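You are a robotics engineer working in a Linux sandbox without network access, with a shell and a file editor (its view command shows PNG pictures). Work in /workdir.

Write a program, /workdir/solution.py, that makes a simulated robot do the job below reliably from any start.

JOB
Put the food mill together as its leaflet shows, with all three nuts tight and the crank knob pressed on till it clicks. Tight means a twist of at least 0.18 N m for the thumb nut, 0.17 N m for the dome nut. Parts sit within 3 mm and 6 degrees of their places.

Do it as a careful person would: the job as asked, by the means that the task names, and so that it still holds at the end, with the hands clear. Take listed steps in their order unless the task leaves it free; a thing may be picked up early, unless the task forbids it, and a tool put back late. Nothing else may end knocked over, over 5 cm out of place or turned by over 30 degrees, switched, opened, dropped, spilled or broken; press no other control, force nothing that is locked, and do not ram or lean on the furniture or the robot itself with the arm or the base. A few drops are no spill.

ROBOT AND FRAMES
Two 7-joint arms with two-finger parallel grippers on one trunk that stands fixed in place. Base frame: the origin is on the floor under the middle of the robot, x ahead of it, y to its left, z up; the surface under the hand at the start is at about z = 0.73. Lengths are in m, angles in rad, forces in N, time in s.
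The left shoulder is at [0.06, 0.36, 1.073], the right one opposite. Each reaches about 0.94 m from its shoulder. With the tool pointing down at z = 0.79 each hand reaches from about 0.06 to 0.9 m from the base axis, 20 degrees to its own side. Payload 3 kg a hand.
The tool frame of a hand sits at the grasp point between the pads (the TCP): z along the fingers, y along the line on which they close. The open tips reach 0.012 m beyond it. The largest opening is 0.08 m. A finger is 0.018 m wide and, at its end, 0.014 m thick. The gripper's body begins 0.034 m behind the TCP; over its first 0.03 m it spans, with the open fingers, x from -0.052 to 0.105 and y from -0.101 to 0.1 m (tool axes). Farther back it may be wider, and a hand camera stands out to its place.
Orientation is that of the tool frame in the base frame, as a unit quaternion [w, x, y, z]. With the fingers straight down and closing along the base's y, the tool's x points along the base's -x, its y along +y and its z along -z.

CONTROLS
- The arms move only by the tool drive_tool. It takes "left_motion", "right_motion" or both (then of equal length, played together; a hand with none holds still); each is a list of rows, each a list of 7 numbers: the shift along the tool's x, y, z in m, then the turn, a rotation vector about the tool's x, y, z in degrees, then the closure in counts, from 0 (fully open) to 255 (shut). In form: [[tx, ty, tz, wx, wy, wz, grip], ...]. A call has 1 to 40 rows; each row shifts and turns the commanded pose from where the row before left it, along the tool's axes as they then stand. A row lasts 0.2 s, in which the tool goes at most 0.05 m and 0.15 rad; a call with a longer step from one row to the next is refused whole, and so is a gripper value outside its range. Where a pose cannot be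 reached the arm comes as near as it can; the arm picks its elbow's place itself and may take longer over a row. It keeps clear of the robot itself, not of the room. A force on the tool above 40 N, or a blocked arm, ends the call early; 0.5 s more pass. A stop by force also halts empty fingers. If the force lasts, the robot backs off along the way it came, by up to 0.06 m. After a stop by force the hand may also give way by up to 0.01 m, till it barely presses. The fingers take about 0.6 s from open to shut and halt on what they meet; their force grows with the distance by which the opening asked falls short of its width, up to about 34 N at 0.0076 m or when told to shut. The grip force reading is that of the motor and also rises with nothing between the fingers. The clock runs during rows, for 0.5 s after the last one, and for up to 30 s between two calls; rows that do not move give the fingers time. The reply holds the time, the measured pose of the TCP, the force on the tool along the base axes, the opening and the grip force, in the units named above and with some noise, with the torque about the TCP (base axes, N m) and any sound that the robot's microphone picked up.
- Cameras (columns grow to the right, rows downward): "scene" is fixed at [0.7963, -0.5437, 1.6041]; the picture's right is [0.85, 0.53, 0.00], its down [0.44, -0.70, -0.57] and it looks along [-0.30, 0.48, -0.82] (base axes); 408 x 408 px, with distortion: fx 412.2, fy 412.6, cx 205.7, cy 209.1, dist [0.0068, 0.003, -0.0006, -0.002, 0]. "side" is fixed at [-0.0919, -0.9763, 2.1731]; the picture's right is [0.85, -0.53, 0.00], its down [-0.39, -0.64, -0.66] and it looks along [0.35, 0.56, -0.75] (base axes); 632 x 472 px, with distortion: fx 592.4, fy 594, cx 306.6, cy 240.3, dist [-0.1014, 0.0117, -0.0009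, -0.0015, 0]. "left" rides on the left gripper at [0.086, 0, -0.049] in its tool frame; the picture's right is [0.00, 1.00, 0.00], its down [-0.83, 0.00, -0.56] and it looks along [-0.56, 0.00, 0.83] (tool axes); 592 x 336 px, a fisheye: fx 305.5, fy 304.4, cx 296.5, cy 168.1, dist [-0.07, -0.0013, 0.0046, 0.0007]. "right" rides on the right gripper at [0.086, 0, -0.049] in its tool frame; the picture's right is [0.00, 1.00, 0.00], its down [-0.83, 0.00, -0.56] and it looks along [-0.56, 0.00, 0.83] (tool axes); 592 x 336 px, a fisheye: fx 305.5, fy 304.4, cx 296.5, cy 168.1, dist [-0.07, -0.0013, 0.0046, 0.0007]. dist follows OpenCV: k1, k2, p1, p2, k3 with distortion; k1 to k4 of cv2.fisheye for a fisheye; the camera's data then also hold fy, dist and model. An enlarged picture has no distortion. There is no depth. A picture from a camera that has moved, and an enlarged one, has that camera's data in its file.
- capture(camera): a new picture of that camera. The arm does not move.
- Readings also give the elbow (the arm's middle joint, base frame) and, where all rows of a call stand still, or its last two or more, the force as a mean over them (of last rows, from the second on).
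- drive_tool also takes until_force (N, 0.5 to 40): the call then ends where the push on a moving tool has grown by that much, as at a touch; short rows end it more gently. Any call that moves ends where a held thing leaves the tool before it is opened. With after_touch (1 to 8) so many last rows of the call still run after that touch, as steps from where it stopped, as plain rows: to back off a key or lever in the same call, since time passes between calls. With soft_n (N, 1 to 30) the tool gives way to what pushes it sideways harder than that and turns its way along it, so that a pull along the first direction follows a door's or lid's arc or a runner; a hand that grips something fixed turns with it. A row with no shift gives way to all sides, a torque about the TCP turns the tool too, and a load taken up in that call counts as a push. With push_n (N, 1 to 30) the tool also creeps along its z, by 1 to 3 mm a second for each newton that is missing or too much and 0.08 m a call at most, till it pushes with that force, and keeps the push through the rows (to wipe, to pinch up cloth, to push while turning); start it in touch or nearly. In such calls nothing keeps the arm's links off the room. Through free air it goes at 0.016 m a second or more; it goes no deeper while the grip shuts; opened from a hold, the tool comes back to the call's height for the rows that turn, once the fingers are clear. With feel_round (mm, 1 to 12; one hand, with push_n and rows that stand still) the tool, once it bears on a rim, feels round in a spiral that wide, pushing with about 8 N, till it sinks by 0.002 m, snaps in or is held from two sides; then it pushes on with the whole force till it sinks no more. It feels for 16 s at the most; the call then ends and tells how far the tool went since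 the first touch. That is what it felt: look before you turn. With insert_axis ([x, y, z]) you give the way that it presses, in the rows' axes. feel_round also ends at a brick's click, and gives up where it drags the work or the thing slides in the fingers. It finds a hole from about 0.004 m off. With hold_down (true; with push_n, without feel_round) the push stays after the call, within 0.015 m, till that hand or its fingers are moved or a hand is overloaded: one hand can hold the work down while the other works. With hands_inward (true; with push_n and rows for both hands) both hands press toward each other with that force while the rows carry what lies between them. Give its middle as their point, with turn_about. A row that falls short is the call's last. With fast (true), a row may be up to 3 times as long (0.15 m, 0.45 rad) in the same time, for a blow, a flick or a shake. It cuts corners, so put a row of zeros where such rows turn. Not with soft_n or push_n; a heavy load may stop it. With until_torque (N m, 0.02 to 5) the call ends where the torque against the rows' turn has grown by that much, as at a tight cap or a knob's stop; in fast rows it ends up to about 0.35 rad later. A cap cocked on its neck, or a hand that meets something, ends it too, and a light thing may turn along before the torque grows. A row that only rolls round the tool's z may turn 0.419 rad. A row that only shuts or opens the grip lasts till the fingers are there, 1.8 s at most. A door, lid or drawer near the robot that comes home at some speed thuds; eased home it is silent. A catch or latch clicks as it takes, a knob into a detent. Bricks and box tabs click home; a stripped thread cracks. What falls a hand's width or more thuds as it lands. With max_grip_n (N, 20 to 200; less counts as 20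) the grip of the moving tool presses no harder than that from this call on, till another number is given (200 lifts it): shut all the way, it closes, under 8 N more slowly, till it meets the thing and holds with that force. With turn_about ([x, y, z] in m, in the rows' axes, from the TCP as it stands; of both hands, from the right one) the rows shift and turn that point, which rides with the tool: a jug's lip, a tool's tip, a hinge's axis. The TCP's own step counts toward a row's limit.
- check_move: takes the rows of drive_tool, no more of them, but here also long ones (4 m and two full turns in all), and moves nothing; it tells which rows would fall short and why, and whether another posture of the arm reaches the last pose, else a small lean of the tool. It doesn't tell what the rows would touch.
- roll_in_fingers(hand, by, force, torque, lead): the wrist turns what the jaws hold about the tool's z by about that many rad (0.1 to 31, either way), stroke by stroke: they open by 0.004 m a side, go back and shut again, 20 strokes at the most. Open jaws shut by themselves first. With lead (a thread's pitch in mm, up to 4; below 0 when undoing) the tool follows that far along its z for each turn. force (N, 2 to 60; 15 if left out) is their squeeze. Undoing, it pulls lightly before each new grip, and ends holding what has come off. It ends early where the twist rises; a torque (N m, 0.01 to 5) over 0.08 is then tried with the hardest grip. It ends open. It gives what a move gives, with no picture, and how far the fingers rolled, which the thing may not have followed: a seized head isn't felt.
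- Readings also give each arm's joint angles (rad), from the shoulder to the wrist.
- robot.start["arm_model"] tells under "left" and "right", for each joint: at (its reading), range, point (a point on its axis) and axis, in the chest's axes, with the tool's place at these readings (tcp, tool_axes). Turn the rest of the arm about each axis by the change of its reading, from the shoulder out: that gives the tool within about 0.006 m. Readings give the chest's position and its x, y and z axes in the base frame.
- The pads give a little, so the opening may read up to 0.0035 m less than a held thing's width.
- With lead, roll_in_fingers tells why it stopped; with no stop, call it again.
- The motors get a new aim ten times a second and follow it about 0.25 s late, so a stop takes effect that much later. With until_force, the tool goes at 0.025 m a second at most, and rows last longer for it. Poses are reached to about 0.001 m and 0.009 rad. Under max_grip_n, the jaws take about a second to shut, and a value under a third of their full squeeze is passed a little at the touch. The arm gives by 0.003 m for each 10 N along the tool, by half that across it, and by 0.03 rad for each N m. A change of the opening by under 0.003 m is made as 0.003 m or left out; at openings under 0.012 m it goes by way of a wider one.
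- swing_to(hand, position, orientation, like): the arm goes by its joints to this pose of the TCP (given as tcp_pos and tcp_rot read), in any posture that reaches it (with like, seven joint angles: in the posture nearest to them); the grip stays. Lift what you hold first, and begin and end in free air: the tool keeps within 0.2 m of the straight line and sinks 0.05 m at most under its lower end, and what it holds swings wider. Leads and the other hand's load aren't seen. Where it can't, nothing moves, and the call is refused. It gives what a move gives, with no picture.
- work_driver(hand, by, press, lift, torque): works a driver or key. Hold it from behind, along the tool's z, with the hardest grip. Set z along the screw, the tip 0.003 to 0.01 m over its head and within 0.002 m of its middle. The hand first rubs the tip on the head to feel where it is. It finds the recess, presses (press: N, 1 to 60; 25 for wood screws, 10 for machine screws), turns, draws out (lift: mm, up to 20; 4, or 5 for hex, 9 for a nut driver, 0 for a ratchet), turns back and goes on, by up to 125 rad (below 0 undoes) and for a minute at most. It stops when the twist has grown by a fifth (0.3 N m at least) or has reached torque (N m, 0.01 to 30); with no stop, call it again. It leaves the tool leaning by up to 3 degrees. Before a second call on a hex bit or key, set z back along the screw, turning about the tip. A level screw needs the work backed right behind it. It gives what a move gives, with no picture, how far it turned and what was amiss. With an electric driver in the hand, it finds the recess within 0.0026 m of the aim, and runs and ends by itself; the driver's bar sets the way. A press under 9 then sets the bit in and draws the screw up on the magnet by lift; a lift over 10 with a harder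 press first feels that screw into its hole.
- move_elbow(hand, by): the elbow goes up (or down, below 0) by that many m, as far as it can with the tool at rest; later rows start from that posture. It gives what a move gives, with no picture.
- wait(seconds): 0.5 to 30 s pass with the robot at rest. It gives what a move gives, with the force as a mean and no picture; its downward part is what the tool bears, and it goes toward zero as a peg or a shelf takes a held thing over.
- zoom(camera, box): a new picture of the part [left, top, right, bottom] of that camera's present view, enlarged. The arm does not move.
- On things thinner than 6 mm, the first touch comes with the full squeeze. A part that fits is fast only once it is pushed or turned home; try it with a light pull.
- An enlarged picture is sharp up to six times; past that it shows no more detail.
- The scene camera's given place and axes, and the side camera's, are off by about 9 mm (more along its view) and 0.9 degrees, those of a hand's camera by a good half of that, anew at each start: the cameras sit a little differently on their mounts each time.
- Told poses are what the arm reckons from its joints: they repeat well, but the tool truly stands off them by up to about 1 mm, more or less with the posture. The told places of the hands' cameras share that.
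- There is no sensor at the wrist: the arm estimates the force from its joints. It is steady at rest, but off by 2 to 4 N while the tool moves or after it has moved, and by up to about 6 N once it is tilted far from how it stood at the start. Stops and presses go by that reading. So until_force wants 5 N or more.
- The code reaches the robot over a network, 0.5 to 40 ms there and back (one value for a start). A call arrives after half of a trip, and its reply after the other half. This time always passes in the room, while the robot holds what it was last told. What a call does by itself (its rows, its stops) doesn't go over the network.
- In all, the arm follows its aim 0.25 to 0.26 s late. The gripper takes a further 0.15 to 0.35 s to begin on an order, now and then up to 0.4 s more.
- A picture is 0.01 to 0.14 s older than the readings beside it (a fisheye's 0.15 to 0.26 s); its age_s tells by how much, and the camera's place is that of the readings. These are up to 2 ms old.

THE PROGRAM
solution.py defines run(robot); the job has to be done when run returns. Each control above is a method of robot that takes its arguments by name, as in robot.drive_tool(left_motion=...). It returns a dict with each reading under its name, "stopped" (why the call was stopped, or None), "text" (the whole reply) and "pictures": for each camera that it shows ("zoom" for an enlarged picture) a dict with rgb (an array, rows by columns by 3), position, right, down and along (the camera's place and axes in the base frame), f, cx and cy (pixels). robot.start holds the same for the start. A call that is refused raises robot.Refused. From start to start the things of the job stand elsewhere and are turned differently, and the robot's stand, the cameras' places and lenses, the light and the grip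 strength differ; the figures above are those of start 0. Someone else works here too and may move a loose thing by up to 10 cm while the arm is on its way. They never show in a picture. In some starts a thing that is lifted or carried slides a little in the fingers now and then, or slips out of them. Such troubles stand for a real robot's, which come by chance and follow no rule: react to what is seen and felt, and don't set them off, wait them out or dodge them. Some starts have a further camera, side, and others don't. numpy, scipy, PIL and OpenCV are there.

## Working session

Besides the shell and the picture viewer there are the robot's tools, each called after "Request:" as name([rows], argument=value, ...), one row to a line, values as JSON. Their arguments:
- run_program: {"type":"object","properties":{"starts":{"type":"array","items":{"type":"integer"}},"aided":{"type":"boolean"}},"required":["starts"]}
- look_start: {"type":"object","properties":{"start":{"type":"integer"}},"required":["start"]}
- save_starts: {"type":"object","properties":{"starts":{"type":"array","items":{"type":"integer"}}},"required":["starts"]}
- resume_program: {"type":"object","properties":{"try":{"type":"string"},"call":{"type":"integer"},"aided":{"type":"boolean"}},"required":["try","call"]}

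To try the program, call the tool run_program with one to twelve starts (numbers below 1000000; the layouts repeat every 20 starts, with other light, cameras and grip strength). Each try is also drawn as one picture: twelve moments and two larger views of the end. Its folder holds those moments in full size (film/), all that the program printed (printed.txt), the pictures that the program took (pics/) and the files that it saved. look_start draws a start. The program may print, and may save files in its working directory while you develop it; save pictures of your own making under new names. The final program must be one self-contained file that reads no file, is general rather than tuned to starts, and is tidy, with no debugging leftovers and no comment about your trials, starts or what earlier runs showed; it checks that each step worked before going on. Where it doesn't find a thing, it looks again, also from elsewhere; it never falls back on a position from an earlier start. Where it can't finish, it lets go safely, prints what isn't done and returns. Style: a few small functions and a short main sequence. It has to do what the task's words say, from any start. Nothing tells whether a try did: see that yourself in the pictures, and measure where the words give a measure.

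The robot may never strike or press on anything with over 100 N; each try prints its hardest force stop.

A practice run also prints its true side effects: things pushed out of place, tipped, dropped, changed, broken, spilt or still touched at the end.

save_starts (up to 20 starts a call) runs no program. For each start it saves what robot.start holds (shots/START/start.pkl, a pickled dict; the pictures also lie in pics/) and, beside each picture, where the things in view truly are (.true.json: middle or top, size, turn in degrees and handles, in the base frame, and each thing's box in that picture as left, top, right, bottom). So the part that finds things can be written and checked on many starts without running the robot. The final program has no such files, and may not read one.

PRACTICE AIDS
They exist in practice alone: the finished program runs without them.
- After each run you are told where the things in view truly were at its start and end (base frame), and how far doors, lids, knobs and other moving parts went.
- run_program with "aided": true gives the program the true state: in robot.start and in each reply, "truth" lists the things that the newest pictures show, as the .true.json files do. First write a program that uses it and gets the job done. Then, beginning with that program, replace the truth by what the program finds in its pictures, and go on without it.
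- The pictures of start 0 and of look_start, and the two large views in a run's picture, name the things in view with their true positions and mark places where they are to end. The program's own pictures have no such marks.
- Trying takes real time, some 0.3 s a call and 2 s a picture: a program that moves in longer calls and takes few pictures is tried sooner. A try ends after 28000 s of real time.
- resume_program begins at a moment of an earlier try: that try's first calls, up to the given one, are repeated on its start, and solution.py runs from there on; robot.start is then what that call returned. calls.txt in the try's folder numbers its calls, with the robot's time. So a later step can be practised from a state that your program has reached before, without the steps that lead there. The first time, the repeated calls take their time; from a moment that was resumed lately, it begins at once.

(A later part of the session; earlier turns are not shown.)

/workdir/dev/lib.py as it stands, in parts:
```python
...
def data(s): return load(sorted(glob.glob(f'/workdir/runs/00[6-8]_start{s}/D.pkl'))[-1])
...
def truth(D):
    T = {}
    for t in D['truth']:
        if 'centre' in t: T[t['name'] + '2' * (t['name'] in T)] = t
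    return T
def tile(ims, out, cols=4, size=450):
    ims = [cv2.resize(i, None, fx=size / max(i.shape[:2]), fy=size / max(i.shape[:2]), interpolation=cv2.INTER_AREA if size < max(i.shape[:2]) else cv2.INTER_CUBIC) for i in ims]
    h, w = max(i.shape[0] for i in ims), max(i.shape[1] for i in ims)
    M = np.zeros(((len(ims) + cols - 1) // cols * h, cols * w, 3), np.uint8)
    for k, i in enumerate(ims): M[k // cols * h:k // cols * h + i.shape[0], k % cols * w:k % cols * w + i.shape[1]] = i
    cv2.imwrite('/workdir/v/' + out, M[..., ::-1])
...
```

Request:
run_program(starts=[1,3,4,6,7,8,9,11,13,15,16,19], aided=true)

```text
start 1: the program ran to its end; ended at 85 s after 63 calls; force stops 0; side effects: none; picture: runs/007_start1/film.png
truly, at the start (base frame, m): mill hopper middle [0.499, -0.14, 0.799], turned -90.0 degrees; sieve disc middle [0.575, 0.225, 0.757], turned 90.0 degrees; paddle rotor middle [0.575, 0.075, 0.797], turned -90.0 degrees; cross bar middle [0.475, 0.15, 0.751], turned -90.0 degrees; bearing bush middle [0.43, -0.03, 0.737], turned -73.0 degrees; crank arm middle [0.422, 0.252, 0.763], turned 73.0 degrees; thumb nut middle [0.324, 0.304, 0.74], turned 180.0 degrees; thumb nut middle [0.291, 0.155, 0.737], turned 10.0 degrees; dome nut middle [0.362, 0.123, 0.748], turned 157.0 degrees; crank knob middle [0.41, 0.105, 0.761], turned 90.0 degrees; shaker beaker middle [0.53, 0.37, 0.796], turned -90.0 degrees; sealing ring middle [0.427, 0.375, 0.75], turned 90.0 degrees; mill parts board middle [0.48, 0.15, 0.744], turned -90.0 degrees; shaker lid middle [0.427, 0.468, 0.766], turned 90.0 degrees; food mill leaflet middle [0.835, -0.213, 0.863], turned -103.0 degrees; mixing wheel middle [0.342, 0.375, 0.754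], turned 90.0 degrees
truly, at the end (base frame, m): mill hopper middle [0.499, -0.14, 0.799], turned -90.0 degrees; sieve disc middle [0.575, 0.225, 0.757], turned 90.0 degrees; paddle rotor middle [0.575, 0.075, 0.797], turned -90.0 degrees; cross bar middle [0.475, 0.15, 0.751], turned -90.0 degrees; bearing bush middle [0.43, -0.03, 0.737], turned -73.0 degrees; crank arm middle [0.422, 0.252, 0.763], turned 73.0 degrees; thumb nut middle [0.324, 0.304, 0.74], turned 180.0 degrees; thumb nut middle [0.291, 0.155, 0.737], turned 10.0 degrees; dome nut middle [0.362, 0.123, 0.748], turned 157.0 degrees; crank knob middle [0.41, 0.105, 0.761], turned 90.0 degrees; spout cap middle [0.342, 0.46, 0.748], turned 90.0 degrees; shaker lid middle [0.427, 0.468, 0.766], turned 90.0 degrees; mixing wheel middle [0.342, 0.375, 0.754], turned 90.0 degrees; tea towel middle [0.438, -0.429, 0.759], its own corners [[0.587, -0.384, 0.737], [0.45, -0.407, 0.737], [0.318, -0.503, 0.748], [0.409, -0.442, 0.788]], 19% lying open; drying board middle [0.387, 0.42, 0.739], turned -90.0 degrees; goat cheese round middle [0.317, 0.673, 0.748], turned 90.0 degrees
short thumb nut 1 100

start 3: the program ran to its end; ended at 90 s after 63 calls; force stops 0; side effects: none; picture: runs/007_start3/film.png
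truly, at the start (base frame, m): mill hopper middle [0.482, -0.29, 0.799], turned -92.0 degrees; sieve disc middle [0.575, 0.075, 0.757], turned 90.0 degrees; paddle rotor middle [0.575, -0.075, 0.797], turned -90.0 degrees; cross bar middle [0.475, 0.0, 0.751], turned -90.0 degrees; bearing bush middle [0.429, -0.143, 0.747], turned -86.0 degrees; crank arm middle [0.4, 0.132, 0.759], turned -52.0 degrees; thumb nut middle [0.402, 0.002, 0.747], turned -2.0 degrees; thumb nut middle [0.301, 0.119, 0.737], turned -15.0 degrees; dome nut middle [0.304, -0.046, 0.744], turned 170.0 degrees; crank knob middle [0.41, -0.045, 0.761], turned 90.0 degrees; shaker beaker middle [0.53, 0.22, 0.796], turned -90.0 degrees; mill parts board middle [0.48, 0.0, 0.744], turned -90.0 degrees; sealing ring middle [0.427, 0.225, 0.75], turned 90.0 degrees; mixing wheel middle [0.342, 0.225, 0.754], turned 90.0 degrees; tea towel middle [0.438, -0.579, 0.759], its own corners [[0.587, -0.534, 0.737], [0.45, -0.557, 0.737], [0.318, -0.653, 0.748], [0.409, -0.592, 0.788]], 19% lying open; wooden tray middle [0.46, -0.555, 0.747], turned -90.0 degrees
truly, at the end (base frame, m): mill hopper middle [0.482, -0.29, 0.799], turned -92.0 degrees; sieve disc middle [0.575, 0.075, 0.757], turned 90.0 degrees; paddle rotor middle [0.575, -0.075, 0.797], turned -90.0 degrees; cross bar middle [0.475, 0.0, 0.751], turned -90.0 degrees; bearing bush middle [0.429, -0.143, 0.747], turned -86.0 degrees; crank arm middle [0.4, 0.132, 0.759], turned -52.0 degrees; thumb nut middle [0.402, 0.002, 0.747], turned -2.0 degrees; thumb nut middle [0.301, 0.119, 0.737], turned -15.0 degrees; dome nut middle [0.304, -0.046, 0.744], turned 170.0 degrees; crank knob middle [0.41, -0.045, 0.761], turned 90.0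 degrees; goat cheese round middle [0.317, 0.523, 0.748], turned 90.0 degrees; goat cheese round middle [0.317, 0.589, 0.748], turned 90.0 degrees; lamb patty middle [0.417, 0.557, 0.747], turned 90.0 degrees; tea towel middle [0.438, -0.579, 0.759], its own corners [[0.587, -0.534, 0.737], [0.45, -0.557, 0.737], [0.318, -0.653, 0.748], [0.409, -0.592, 0.788]], 19% lying open; goat cheese round middle [0.317, 0.655, 0.748], turned 90.0 degrees; spout cap middle [0.342, 0.31, 0.748], turned 90.0 degrees

start 4: the program ran to its end; ended at 90 s after 63 calls; force stops 0; side effects: none; picture: runs/007_start4/film.png
truly, at the start (base frame, m): mill hopper middle [0.614, -0.242, 0.799], turned -90.0 degrees; sieve disc middle [0.723, 0.126, 0.757], turned 90.0 degrees; paddle rotor middle [0.723, -0.024, 0.797], turned -90.0 degrees; cross bar middle [0.623, 0.051, 0.751], turned -90.0 degrees; bearing bush middle [0.558, -0.059, 0.747], turned 90.0 degrees; crank arm middle [0.585, 0.217, 0.755], turned 40.0 degrees; thumb nut middle [0.443, 0.183, 0.737], turned 133.0 degrees; thumb nut middle [0.486, 0.103, 0.747], turned -98.0 degrees; dome nut middle [0.472, 0.008, 0.748], turned 110.0 degrees; crank knob middle [0.558, 0.006, 0.761], turned 90.0 degrees; tea towel middle [0.588, -0.529, 0.759], its own corners [[0.738, -0.483, 0.737], [0.6, -0.507, 0.737], [0.468, -0.603, 0.748], [0.559, -0.542, 0.788]], 19% lying open; wooden tray middle [0.61, -0.505, 0.747], turned -90.0 degrees; mixing wheel middle [0.49, 0.276, 0.754], turned 90.0 degrees; shaker beaker middle [0.68, 0.27, 0.796], turned -90.0 degrees; sealing ring middle [0.575, 0.276, 0.75], turned 90.0 degrees; mill parts board middle [0.628, 0.051, 0.744], turned -90.0 degrees
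truly, at the end (base frame, m): mill hopper middle [0.614, -0.242, 0.799], turned -90.0 degrees; sieve disc middle [0.723, 0.126, 0.757], turned 90.0 degrees; paddle rotor middle [0.723, -0.024, 0.797], turned -90.0 degrees; cross bar middle [0.623, 0.051, 0.751], turned -90.0 degrees; bearing bush middle [0.558, -0.059, 0.747], turned 90.0 degrees; crank arm middle [0.585, 0.217, 0.755], turned 40.0 degrees; thumb nut middle [0.443, 0.183, 0.737], turned 133.0 degrees; thumb nut middle [0.486, 0.103, 0.747], turned -98.0 degrees; dome nut middle [0.472, 0.008, 0.748], turned 110.0 degrees; crank knob middle [0.558, 0.006, 0.761], turned 90.0 degrees; goat cheese round middle [0.467, 0.573, 0.748], turned 90.0 degrees; goat cheese round middle [0.467, 0.639, 0.748], turned 90.0 degrees; spout cap middle [0.49, 0.361, 0.748], turned 90.0 degrees

start 6: the program ran to its end; ended at 90 s after 63 calls; force stops 0; side effects: none; picture: runs/007_start6/film.png
truly, at the start (base frame, m): mill hopper middle [0.502, -0.14, 0.799], turned -90.0 degrees; sieve disc middle [0.575, 0.225, 0.757], turned 90.0 degrees; paddle rotor middle [0.575, 0.075, 0.797], turned -90.0 degrees; cross bar middle [0.475, 0.15, 0.751], turned -90.0 degrees; bearing bush middle [0.41, 0.04, 0.747], turned 90.0 degrees; crank arm middle [0.426, 0.313, 0.745], turned 178.0 degrees; thumb nut middle [0.343, 0.286, 0.747], turned -109.0 degrees; thumb nut middle [0.301, 0.202, 0.742], turned 87.0 degrees; dome nut middle [0.282, 0.078, 0.738], turned 79.0 degrees; crank knob middle [0.41, 0.105, 0.761], turned 90.0 degrees; shaker beaker middle [0.53, 0.37, 0.796], turned -90.0 degrees; gravy shaker leaflet middle [0.844, 0.37, 0.863], turned -90.0 degrees; sealing ring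 middle [0.427, 0.375, 0.75], turned 90.0 degrees; mill parts board middle [0.48, 0.15, 0.744], turned -90.0 degrees; shaker lid middle [0.427, 0.468, 0.766], turned 90.0 degrees; food mill leaflet middle [0.793, -0.154, 0.863], turned -91.0 degrees
truly, at the end (base frame, m): mill hopper middle [0.502, -0.14, 0.799], turned -90.0 degrees; sieve disc middle [0.575, 0.225, 0.757], turned 90.0 degrees; paddle rotor middle [0.575, 0.075, 0.797], turned -90.0 degrees; cross bar middle [0.475, 0.15, 0.751], turned -90.0 degrees; bearing bush middle [0.41, 0.04, 0.747], turned 90.0 degrees; crank arm middle [0.426, 0.313, 0.745], turned 178.0 degrees; thumb nut middle [0.343, 0.286, 0.747], turned -109.0 degrees; thumb nut middle [0.301, 0.202, 0.742], turned 87.0 degrees; dome nut middle [0.282, 0.078, 0.738], turned 79.0 degrees; crank knob middle [0.41, 0.105, 0.761], turned 90.0 degrees; spout cap middle [0.342, 0.46, 0.748], turned 90.0 degrees; shaker lid middle [0.427, 0.468, 0.766], turned 90.0 degrees; tea towel middle [0.438, -0.429, 0.759], its own corners [[0.587, -0.384, 0.737], [0.45, -0.407, 0.737], [0.318, -0.503, 0.748], [0.409, -0.442, 0.788]], 19% lying open; mixing wheel middle [0.342, 0.375, 0.754], turned 90.0 degrees; drying board middle [0.387, 0.42, 0.739], turned -90.0 degrees; sealing ring middle [0.427, 0.375, 0.75], turned 90.0 degrees

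start 7: the program ran to its end; ended at 88 s after 63 calls; force stops 0; side effects: none; picture: runs/007_start7/film.png
truly, at the start (base frame, m): mill hopper middle [0.468, -0.178, 0.799], turned -90.0 degrees; sieve disc middle [0.575, 0.175, 0.757], turned 90.0 degrees; paddle rotor middle [0.575, 0.025, 0.797], turned -90.0 degrees; cross bar middle [0.475, 0.1, 0.751], turned -90.0 degrees; bearing bush middle [0.41, -0.01, 0.747], turned 90.0 degrees; crank arm middle [0.408, 0.24, 0.757], turned -54.0 degrees; thumb nut middle [0.339, 0.214, 0.747], turned 80.0 degrees; thumb nut middle [0.367, 0.139, 0.747], turned 81.0 degrees; dome nut middle [0.318, 0.001, 0.748], turned -152.0 degrees; crank knob middle [0.41, 0.055, 0.761], turned 90.0 degrees; shaker beaker middle [0.53, 0.32, 0.796], turned -90.0 degrees; sealing ring middle [0.427, 0.325, 0.75], turned 90.0 degrees; shaker lid middle [0.427, 0.418, 0.766], turned 90.0 degrees; mill parts board middle [0.48, 0.1, 0.744], turned -90.0 degrees; mixing wheel middle [0.342, 0.325, 0.754], turned 90.0 degrees; drying board middle [0.387, 0.37, 0.739], turned -90.0 degrees
truly, at the end (base frame, m): mill hopper middle [0.468, -0.178, 0.799], turned -90.0 degrees; sieve disc middle [0.575, 0.175, 0.757], turned 90.0 degrees; paddle rotor middle [0.575, 0.025, 0.797], turned -90.0 degrees; cross bar middle [0.475, 0.1, 0.751], turned -90.0 degrees; bearing bush middle [0.41, -0.01, 0.747], turned 90.0 degrees; crank arm middle [0.408, 0.24, 0.757], turned -54.0 degrees; thumb nut middle [0.339, 0.214, 0.747], turned 80.0 degrees; thumb nut middle [0.367, 0.139, 0.747], turned 81.0 degrees; dome nut middle [0.318, 0.001, 0.748], turned -152.0 degrees; crank knob middle [0.41, 0.055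, 0.761], turned 90.0 degrees; spout cap middle [0.342, 0.41, 0.748], turned 90.0 degrees; shaker lid middle [0.427, 0.418, 0.766], turned 90.0 degrees; tea towel middle [0.438, -0.479, 0.759], its own corners [[0.588, -0.433, 0.737], [0.45, -0.457, 0.737], [0.318, -0.553, 0.748], [0.409, -0.492, 0.788]], 19% lying open; goat cheese round middle [0.317, 0.623, 0.748], turned 90.0 degrees; mixing wheel middle [0.342, 0.325, 0.754], turned 90.0 degrees; drying board middle [0.387, 0.37, 0.739], turned -90.0 degrees

start 8: the program ran to its end; ended at 90 s after 63 calls; force stops 0; side effects: none; picture: runs/007_start8/film.png
truly, at the start (base frame, m): mill hopper middle [0.575, -0.243, 0.799], turned -90.0 degrees; sieve disc middle [0.656, 0.141, 0.757], turned 96.0 degrees; paddle rotor middle [0.67, -0.009, 0.797], turned -84.0 degrees; cross bar middle [0.564, 0.056, 0.751], turned -84.0 degrees; bearing bush middle [0.51, -0.06, 0.747], turned 96.0 degrees; crank arm middle [0.5, 0.147, 0.763], turned 122.0 degrees; thumb nut middle [0.395, -0.033, 0.742], turned -88.0 degrees; thumb nut middle [0.412, 0.093, 0.747], turned 15.0 degrees; dome nut middle [0.431, 0.179, 0.748], turned -67.0 degrees; crank knob middle [0.503, 0.005, 0.761], turned 96.0 degrees; shaker beaker middle [0.63, 0.27, 0.796], turned -90.0 degrees; mill parts board middle [0.569, 0.057, 0.744], turned -84.0 degrees; sealing ring middle [0.527, 0.275, 0.75], turned 90.0 degrees; shaker lid middle [0.527, 0.368, 0.766], turned 90.0 degrees; mixing wheel middle [0.442, 0.275, 0.754], turned 90.0 degrees; drying board middle [0.487, 0.32, 0.739], turned -90.0 degrees
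truly, at the end (base frame, m): mill hopper middle [0.575, -0.243, 0.799], turned -90.0 degrees; sieve disc middle [0.656, 0.141, 0.757], turned 96.0 degrees; paddle rotor middle [0.67, -0.009, 0.797], turned -84.0 degrees; cross bar middle [0.564, 0.056, 0.751], turned -84.0 degrees; bearing bush middle [0.51, -0.06, 0.747], turned 96.0 degrees; crank arm middle [0.5, 0.147, 0.763], turned 122.0 degrees; thumb nut middle [0.395, -0.033, 0.742], turned -88.0 degrees; thumb nut middle [0.412, 0.093, 0.747], turned 15.0 degrees; dome nut middle [0.431, 0.179, 0.748], turned -67.0 degrees; crank knob middle [0.503, 0.005, 0.761], turned 96.0 degrees; goat cheese round middle [0.417, 0.573, 0.748], turned 90.0 degrees; goat cheese round middle [0.417, 0.639, 0.748], turned 90.0 degrees; spout cap middle [0.442, 0.36, 0.748], turned 90.0 degrees; tea towel middle [0.538, -0.529, 0.759], its own corners [[0.688, -0.483, 0.737], [0.55, -0.507, 0.737], [0.418, -0.603, 0.748], [0.509, -0.542, 0.788]], 19% lying open; goat cheese round middle [0.417, 0.705, 0.748], turned 90.0 degrees; shaker lid middle [0.527, 0.368, 0.766], turned 90.0 degrees

start 9: the program ran to its end; ended at 90 s after 63 calls; force stops 0; side effects: none; picture: runs/007_start9/film.png
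truly, at the start (base frame, m): mill hopper middle [0.609, -0.174, 0.799], turned -83.0 degrees; sieve disc middle [0.719, 0.2, 0.757], turned 91.0 degrees; paddle rotor middle [0.722, 0.051, 0.797], turned -89.0 degrees; cross bar middle [0.621, 0.124, 0.751], turned -89.0 degrees; bearing bush middle [0.558, 0.012, 0.747], turned 91.0 degrees; crank arm middle [0.58, 0.293, 0.745], turned 7.0 degrees; thumb nut middle [0.508, 0.038, 0.747], turned 30.0 degrees; thumb nut middle [0.453, 0.051, 0.74], turned 21.0 degrees; dome nut middle [0.549, 0.12, 0.748], turned -170.0 degrees; crank knob middle [0.558, 0.067, 0.753], turned 42.0 degrees; shaker beaker middle [0.68, 0.32, 0.796], turned -90.0 degrees; sealing ring middle [0.569, 0.348, 0.75], turned 91.0 degrees; mill parts board middle [0.626, 0.124, 0.744], turned -89.0 degrees; mixing wheel middle [0.484, 0.346, 0.754], turned 91.0 degrees; shaker lid middle [0.567, 0.44, 0.766], turned 91.0 degrees; drying board middle [0.528, 0.392, 0.739], turned -89.0 degrees
truly, at the end (base frame, m): mill hopper middle [0.609, -0.174, 0.799], turned -83.0 degrees; sieve disc middle [0.719, 0.2, 0.757], turned 91.0 degrees; paddle rotor middle [0.722, 0.051, 0.797], turned -89.0 degrees; cross bar middle [0.621, 0.124, 0.751], turned -89.0 degrees; bearing bush middle [0.558, 0.012, 0.747], turned 91.0 degrees; crank arm middle [0.58, 0.293, 0.745], turned 7.0 degrees; thumb nut middle [0.508, 0.038, 0.747], turned 30.0 degrees; thumb nut middle [0.453, 0.051, 0.74], turned 21.0 degrees; dome nut middle [0.549, 0.12, 0.748], turned -170.0 degrees; crank knob middle [0.558, 0.067, 0.753], turned 42.0 degrees; spout cap middle [0.482, 0.431, 0.748], turned 91.0 degrees; goat cheese round middle [0.467, 0.623, 0.748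], turned 90.0 degrees; mixing wheel middle [0.484, 0.346, 0.754], turned 91.0 degrees; shaker lid middle [0.567, 0.44, 0.766], turned 91.0 degrees

start 11: the program ran to its end; ended at 83 s after 63 calls; force stops 0; side effects: none; picture: runs/007_start11/film.png
truly, at the start (base frame, m): mill hopper middle [0.467, -0.148, 0.799], turned -92.0 degrees; sieve disc middle [0.525, 0.225, 0.757], turned 90.0 degrees; paddle rotor middle [0.525, 0.075, 0.797], turned -90.0 degrees; cross bar middle [0.425, 0.15, 0.751], turned -90.0 degrees; bearing bush middle [0.364, -0.004, 0.741], turned 121.0 degrees; crank arm middle [0.336, 0.153, 0.755], turned -6.0 degrees; thumb nut middle [0.284, 0.31, 0.742], turned 7.0 degrees; thumb nut middle [0.295, 0.208, 0.747], turned -79.0 degrees; dome nut middle [0.252, 0.135, 0.743], turned -93.0 degrees; crank knob middle [0.36, 0.105, 0.761], turned 90.0 degrees; shaker beaker middle [0.48, 0.37, 0.796], turned -90.0 degrees; food mill leaflet middle [0.777, -0.077, 0.863], turned -88.0 degrees; gravy shaker leaflet middle [0.794, 0.37, 0.863], turned -90.0 degrees; sealing ring middle [0.377, 0.375, 0.75], turned 90.0 degrees; mill parts board middle [0.43, 0.15, 0.744], turned -90.0 degrees; shaker lid middle [0.377, 0.468, 0.766], turned 90.0 degrees
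truly, at the end (base frame, m): mill hopper middle [0.467, -0.148, 0.799], turned -92.0 degrees; sieve disc middle [0.525, 0.225, 0.757], turned 90.0 degrees; paddle rotor middle [0.525, 0.075, 0.797], turned -90.0 degrees; cross bar middle [0.425, 0.15, 0.751], turned -90.0 degrees; bearing bush middle [0.364, -0.004, 0.741], turned 121.0 degrees; crank arm middle [0.336, 0.153, 0.755], turned -6.0 degrees; thumb nut middle [0.284, 0.31, 0.742], turned 7.0 degrees; thumb nut middle [0.295, 0.208, 0.747], turned -79.0 degrees; dome nut middle [0.252, 0.135, 0.743], turned -93.0 degrees; crank knob middle [0.36, 0.105, 0.761], turned 90.0 degrees; shaker lid middle [0.377, 0.468, 0.766], turned 90.0 degrees; spout cap middle [0.292, 0.46, 0.748], turned 90.0 degrees; tea towel middle [0.388, -0.429, 0.759], its own corners [[0.537, -0.384, 0.737], [0.4, -0.407, 0.737], [0.268, -0.503, 0.748], [0.359, -0.442, 0.788]], 19% lying open; mixing wheel middle [0.292, 0.375, 0.754], turned 90.0 degrees; drying board middle [0.337, 0.42, 0.739], turned -90.0 degrees; shaker beaker middle [0.48, 0.37, 0.796], turned -90.0 degrees
short thumb nut 0 97
short thumb nut 1 34

start 13: the program ran to its end; ended at 87 s after 63 calls; force stops 0; side effects: none; picture: runs/007_start13/film.png
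truly, at the start (base frame, m): mill hopper middle [0.527, -0.188, 0.799], turned 97.0 degrees; sieve disc middle [0.675, 0.175, 0.757], turned 90.0 degrees; paddle rotor middle [0.675, 0.025, 0.797], turned -90.0 degrees; cross bar middle [0.575, 0.1, 0.751], turned -90.0 degrees; bearing bush middle [0.528, -0.001, 0.747], turned -24.0 degrees; crank arm middle [0.436, 0.112, 0.755], turned -36.0 degrees; thumb nut middle [0.457, 0.018, 0.747], turned -129.0 degrees; thumb nut middle [0.395, -0.019, 0.737], turned -121.0 degrees; dome nut middle [0.409, 0.254, 0.743], turned -142.0 degrees; crank knob middle [0.51, 0.055, 0.761], turned 90.0 degrees; shaker beaker middle [0.63, 0.32, 0.796], turned -90.0 degrees; mill parts board middle [0.58, 0.1, 0.744], turned -90.0 degrees; sealing ring middle [0.527, 0.325, 0.75], turned 90.0 degrees; food mill leaflet middle [0.92, -0.205, 0.863], turned -107.0 degrees; wooden tray middle [0.56, -0.455, 0.747], turned -90.0 degrees; tea towel middle [0.538, -0.479, 0.759], its own corners [[0.688, -0.433, 0.737], [0.55, -0.457, 0.737], [0.418, -0.553, 0.748], [0.509, -0.492, 0.788]], 19% lying open
truly, at the end (base frame, m): mill hopper middle [0.527, -0.188, 0.799], turned 97.0 degrees; sieve disc middle [0.675, 0.175, 0.757], turned 90.0 degrees; paddle rotor middle [0.675, 0.025, 0.797], turned -90.0 degrees; cross bar middle [0.575, 0.1, 0.751], turned -90.0 degrees; bearing bush middle [0.528, -0.001, 0.747], turned -24.0 degrees; crank arm middle [0.436, 0.112, 0.755], turned -36.0 degrees; thumb nut middle [0.457, 0.018, 0.747], turned -129.0 degrees; thumb nut middle [0.395, -0.019, 0.737], turned -121.0 degrees; dome nut middle [0.409, 0.254, 0.743], turned -142.0 degrees; crank knob middle [0.51, 0.055, 0.761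], turned 90.0 degrees; spout cap middle [0.442, 0.41, 0.748], turned 90.0 degrees; goat cheese round middle [0.417, 0.623, 0.748], turned 90.0 degrees; shaker lid middle [0.527, 0.418, 0.766], turned 90.0 degrees; goat cheese round middle [0.417, 0.689, 0.748], turned 90.0 degrees; tea towel middle [0.538, -0.479, 0.759], its own corners [[0.688, -0.433, 0.737], [0.55, -0.457, 0.737], [0.418, -0.553, 0.748], [0.509, -0.492, 0.788]], 19% lying open; mixing wheel middle [0.442, 0.325, 0.754], turned 90.0 degrees

start 15: the program ran to its end; ended at 89 s after 63 calls; force stops 0; side effects: none; picture: runs/007_start15/film.png
truly, at the start (base frame, m): mill hopper middle [0.57, -0.194, 0.799], turned -86.0 degrees; sieve disc middle [0.675, 0.175, 0.757], turned 90.0 degrees; paddle rotor middle [0.675, 0.025, 0.797], turned -90.0 degrees; cross bar middle [0.575, 0.1, 0.751], turned -90.0 degrees; bearing bush middle [0.51, -0.01, 0.747], turned 90.0 degrees; crank arm middle [0.401, 0.072, 0.745], turned -94.0 degrees; thumb nut middle [0.457, 0.273, 0.743], turned 147.0 degrees; thumb nut middle [0.512, 0.164, 0.747], turned -143.0 degrees; dome nut middle [0.429, -0.012, 0.748], turned 161.0 degrees; crank knob middle [0.529, 0.06, 0.753], turned 161.0 degrees; shaker beaker middle [0.63, 0.32, 0.796], turned -90.0 degrees; sealing ring middle [0.527, 0.325, 0.75], turned 90.0 degrees; mill parts board middle [0.58, 0.1, 0.744], turned -90.0 degrees; mixing wheel middle [0.442, 0.325, 0.754], turned 90.0 degrees; shaker lid middle [0.527, 0.418, 0.766], turned 90.0 degrees; drying board middle [0.487, 0.37, 0.739], turned -90.0 degrees
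truly, at the end (base frame, m): mill hopper middle [0.57, -0.194, 0.799], turned -86.0 degrees; sieve disc middle [0.675, 0.175, 0.757], turned 90.0 degrees; paddle rotor middle [0.675, 0.025, 0.797], turned -90.0 degrees; cross bar middle [0.575, 0.1, 0.751], turned -90.0 degrees; bearing bush middle [0.51, -0.01, 0.747], turned 90.0 degrees; crank arm middle [0.401, 0.072, 0.745], turned -94.0 degrees; thumb nut middle [0.457, 0.273, 0.743], turned 147.0 degrees; thumb nut middle [0.512, 0.164, 0.747], turned -143.0 degrees; dome nut middle [0.429, -0.012, 0.748], turned 161.0 degrees; crank knob middle [0.529, 0.06, 0.753], turned 161.0 degrees; spout cap middle [0.442, 0.41, 0.748], turned 90.0 degrees; goat cheese round middle [0.417, 0.623, 0.748], turned 90.0 degrees; shaker lid middle [0.527, 0.418, 0.766], turned 90.0 degrees; goat cheese round middle [0.417, 0.689, 0.748], turned 90.0 degrees; mixing wheel middle [0.442, 0.325, 0.754], turned 90.0 degrees; tea towel middle [0.538, -0.479, 0.759], its own corners [[0.688, -0.433, 0.737], [0.55, -0.457, 0.737], [0.418, -0.553, 0.748], [0.509, -0.492, 0.788]], 19% lying open

start 16: the program ran to its end; ended at 89 s after 63 calls; force stops 0; side effects: none; picture: runs/007_start16/film.png
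truly, at the start (base frame, m): mill hopper middle [0.617, -0.28, 0.799], turned -91.0 degrees; sieve disc middle [0.675, 0.075, 0.757], turned 90.0 degrees; paddle rotor middle [0.675, -0.075, 0.797], turned -90.0 degrees; cross bar middle [0.575, 0.0, 0.751], turned -90.0 degrees; bearing bush middle [0.511, -0.097, 0.747], turned 50.0 degrees; crank arm middle [0.507, 0.142, 0.76], turned -111.0 degrees; thumb nut middle [0.426, 0.019, 0.747], turned -165.0 degrees; thumb nut middle [0.394, -0.063, 0.737], turned 76.0 degrees; dome nut middle [0.394, 0.116, 0.738], turned -53.0 degrees; crank knob middle [0.51, -0.045, 0.761], turned 90.0 degrees; shaker beaker middle [0.63, 0.22, 0.796], turned -90.0 degrees; sealing ring middle [0.527, 0.225, 0.75], turned 90.0 degrees; shaker lid middle [0.527, 0.318, 0.766], turned 90.0 degrees; mixing wheel middle [0.442, 0.225, 0.754], turned 90.0 degrees; drying board middle [0.487, 0.27, 0.739], turned -90.0 degrees; mill parts board middle [0.58, 0.0, 0.744], turned -90.0 degrees
truly, at the end (base frame, m): mill hopper middle [0.617, -0.28, 0.799], turned -91.0 degrees; sieve disc middle [0.675, 0.075, 0.757], turned 90.0 degrees; paddle rotor middle [0.675, -0.075, 0.797], turned -90.0 degrees; cross bar middle [0.575, 0.0, 0.751], turned -90.0 degrees; bearing bush middle [0.511, -0.097, 0.747], turned 50.0 degrees; crank arm middle [0.507, 0.142, 0.76], turned -111.0 degrees; thumb nut middle [0.426, 0.019, 0.747], turned -165.0 degrees; thumb nut middle [0.394, -0.063, 0.737], turned 76.0 degrees; dome nut middle [0.394, 0.116, 0.738], turned -53.0 degrees; crank knob middle [0.51, -0.045, 0.761], turned 90.0 degrees; goat cheese round middle [0.417, 0.523, 0.748], turned 90.0 degrees; goat cheese round middle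 [0.417, 0.589, 0.748], turned 90.0 degrees; goat cheese round middle [0.417, 0.655, 0.748], turned 90.0 degrees; lamb patty middle [0.517, 0.557, 0.747], turned 90.0 degrees; tea towel middle [0.538, -0.579, 0.759], its own corners [[0.688, -0.533, 0.737], [0.55, -0.557, 0.737], [0.418, -0.653, 0.748], [0.509, -0.592, 0.788]], 19% lying open; spout cap middle [0.442, 0.31, 0.748], turned 90.0 degrees

start 19: the program ran to its end; ended at 92 s after 63 calls; force stops 0; side effects: none; picture: runs/007_start19/film.png
truly, at the start (base frame, m): mill hopper middle [0.65, -0.077, 0.799], turned -91.0 degrees; sieve disc middle [0.725, 0.275, 0.757], turned 90.0 degrees; paddle rotor middle [0.725, 0.125, 0.797], turned -90.0 degrees; cross bar middle [0.625, 0.2, 0.751], turned -90.0 degrees; bearing bush middle [0.56, 0.09, 0.747], turned 90.0 degrees; crank arm middle [0.534, 0.295, 0.759], turned 8.0 degrees; thumb nut middle [0.45, 0.116, 0.737], turned 57.0 degrees; thumb nut middle [0.51, 0.122, 0.747], turned 17.0 degrees; dome nut middle [0.626, 0.354, 0.744], turned -145.0 degrees; crank knob middle [0.56, 0.155, 0.761], turned 90.0 degrees; shaker beaker middle [0.68, 0.42, 0.796], turned -90.0 degrees; mill parts board middle [0.63, 0.2, 0.744], turned -90.0 degrees; sealing ring middle [0.577, 0.425, 0.75], turned 90.0 degrees; mixing wheel middle [0.492, 0.425, 0.754], turned 90.0 degrees; drying board middle [0.537, 0.47, 0.739], turned -90.0 degrees; shaker lid middle [0.577, 0.518, 0.766], turned 90.0 degrees
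truly, at the end (base frame, m): mill hopper middle [0.65, -0.077, 0.799], turned -91.0 degrees; sieve disc middle [0.725, 0.275, 0.757], turned 90.0 degrees; paddle rotor middle [0.725, 0.125, 0.797], turned -90.0 degrees; cross bar middle [0.625, 0.2, 0.751], turned -90.0 degrees; bearing bush middle [0.56, 0.09, 0.747], turned 90.0 degrees; crank arm middle [0.534, 0.295, 0.759], turned 8.0 degrees; thumb nut middle [0.45, 0.116, 0.737], turned 57.0 degrees; thumb nut middle [0.51, 0.122, 0.747], turned 17.0 degrees; dome nut middle [0.626, 0.354, 0.744], turned -145.0 degrees; crank knob middle [0.56, 0.155, 0.761], turned 90.0 degrees; spout cap middle [0.492, 0.51, 0.748], turned 90.0 degrees; mixing wheel middle [0.492, 0.425, 0.754], turned 90.0 degrees; shaker lid middle [0.577, 0.518, 0.766], turned 90.0 degrees
```

```bash
cd /workdir/dev; python3 - <<'E'
from lib import *
ims=[]
for s in (0,1,3,4,6,7,8,9,10,11,13,15,16,19):
    D=data(s); T=truth(D)
    print(s,round(D['calright'],2),round(D['calleft'],2),[(n,t['tilt']) for n,t in T.items() if t.get('tilt',0)>3 and n+'_0' in D])
    for n,t in T.items():
        if n+'_0' in D and t['tilt']>30 and n[:5] in('thumb','beari','dome '):
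            for k in (0,1):
                im=D[f'{n}_{k}']['pic']['rgb'][130:460,130:460].copy()
                if n[:5]=='thumb': im=(255*(im/255)**.6).astype('u1')
                cv2.putText(im,f"{s} {t['tilt']}",(3,20),0,.7,(255,255,0),2); ims.append(im)
tile(ims,'a.png',6,320)
E
```

```text
0 0.98 0.96 [('thumb nut', 24), ('crank knob', 84)]
1 0.97 0.97 [('bearing bush', 180), ('thumb nut', 25)]
3 0.98 0.96 [('crank arm', 15), ('dome nut', 30)]
4 0.99 0.98 []
6 0.97 0.91 [('thumb nut2', 90), ('dome nut', 180)]
7 0.95 0.95 [('crank arm', 15)]
8 0.98 0.96 [('thumb nut', 90)]
9 0.98 0.97 [('thumb nut2', 24), ('crank knob', 84)]
10 0.99 0.98 [('paddle rotor', 20), ('crank arm', 30), ('thumb nut2', 50), ('dome nut', 180), ('crank knob', 84)]
11 0.96 0.93 [('bearing bush', 55), ('thumb nut', 90), ('dome nut', 27)]
13 0.97 0.98 [('dome nut', 31)]
15 0.97 0.98 [('thumb nut', 149), ('crank knob', 84)]
16 0.98 0.98 [('crank arm', 7)]
19 0.99 0.96 [('crank arm', 18), ('dome nut', 44)]
```

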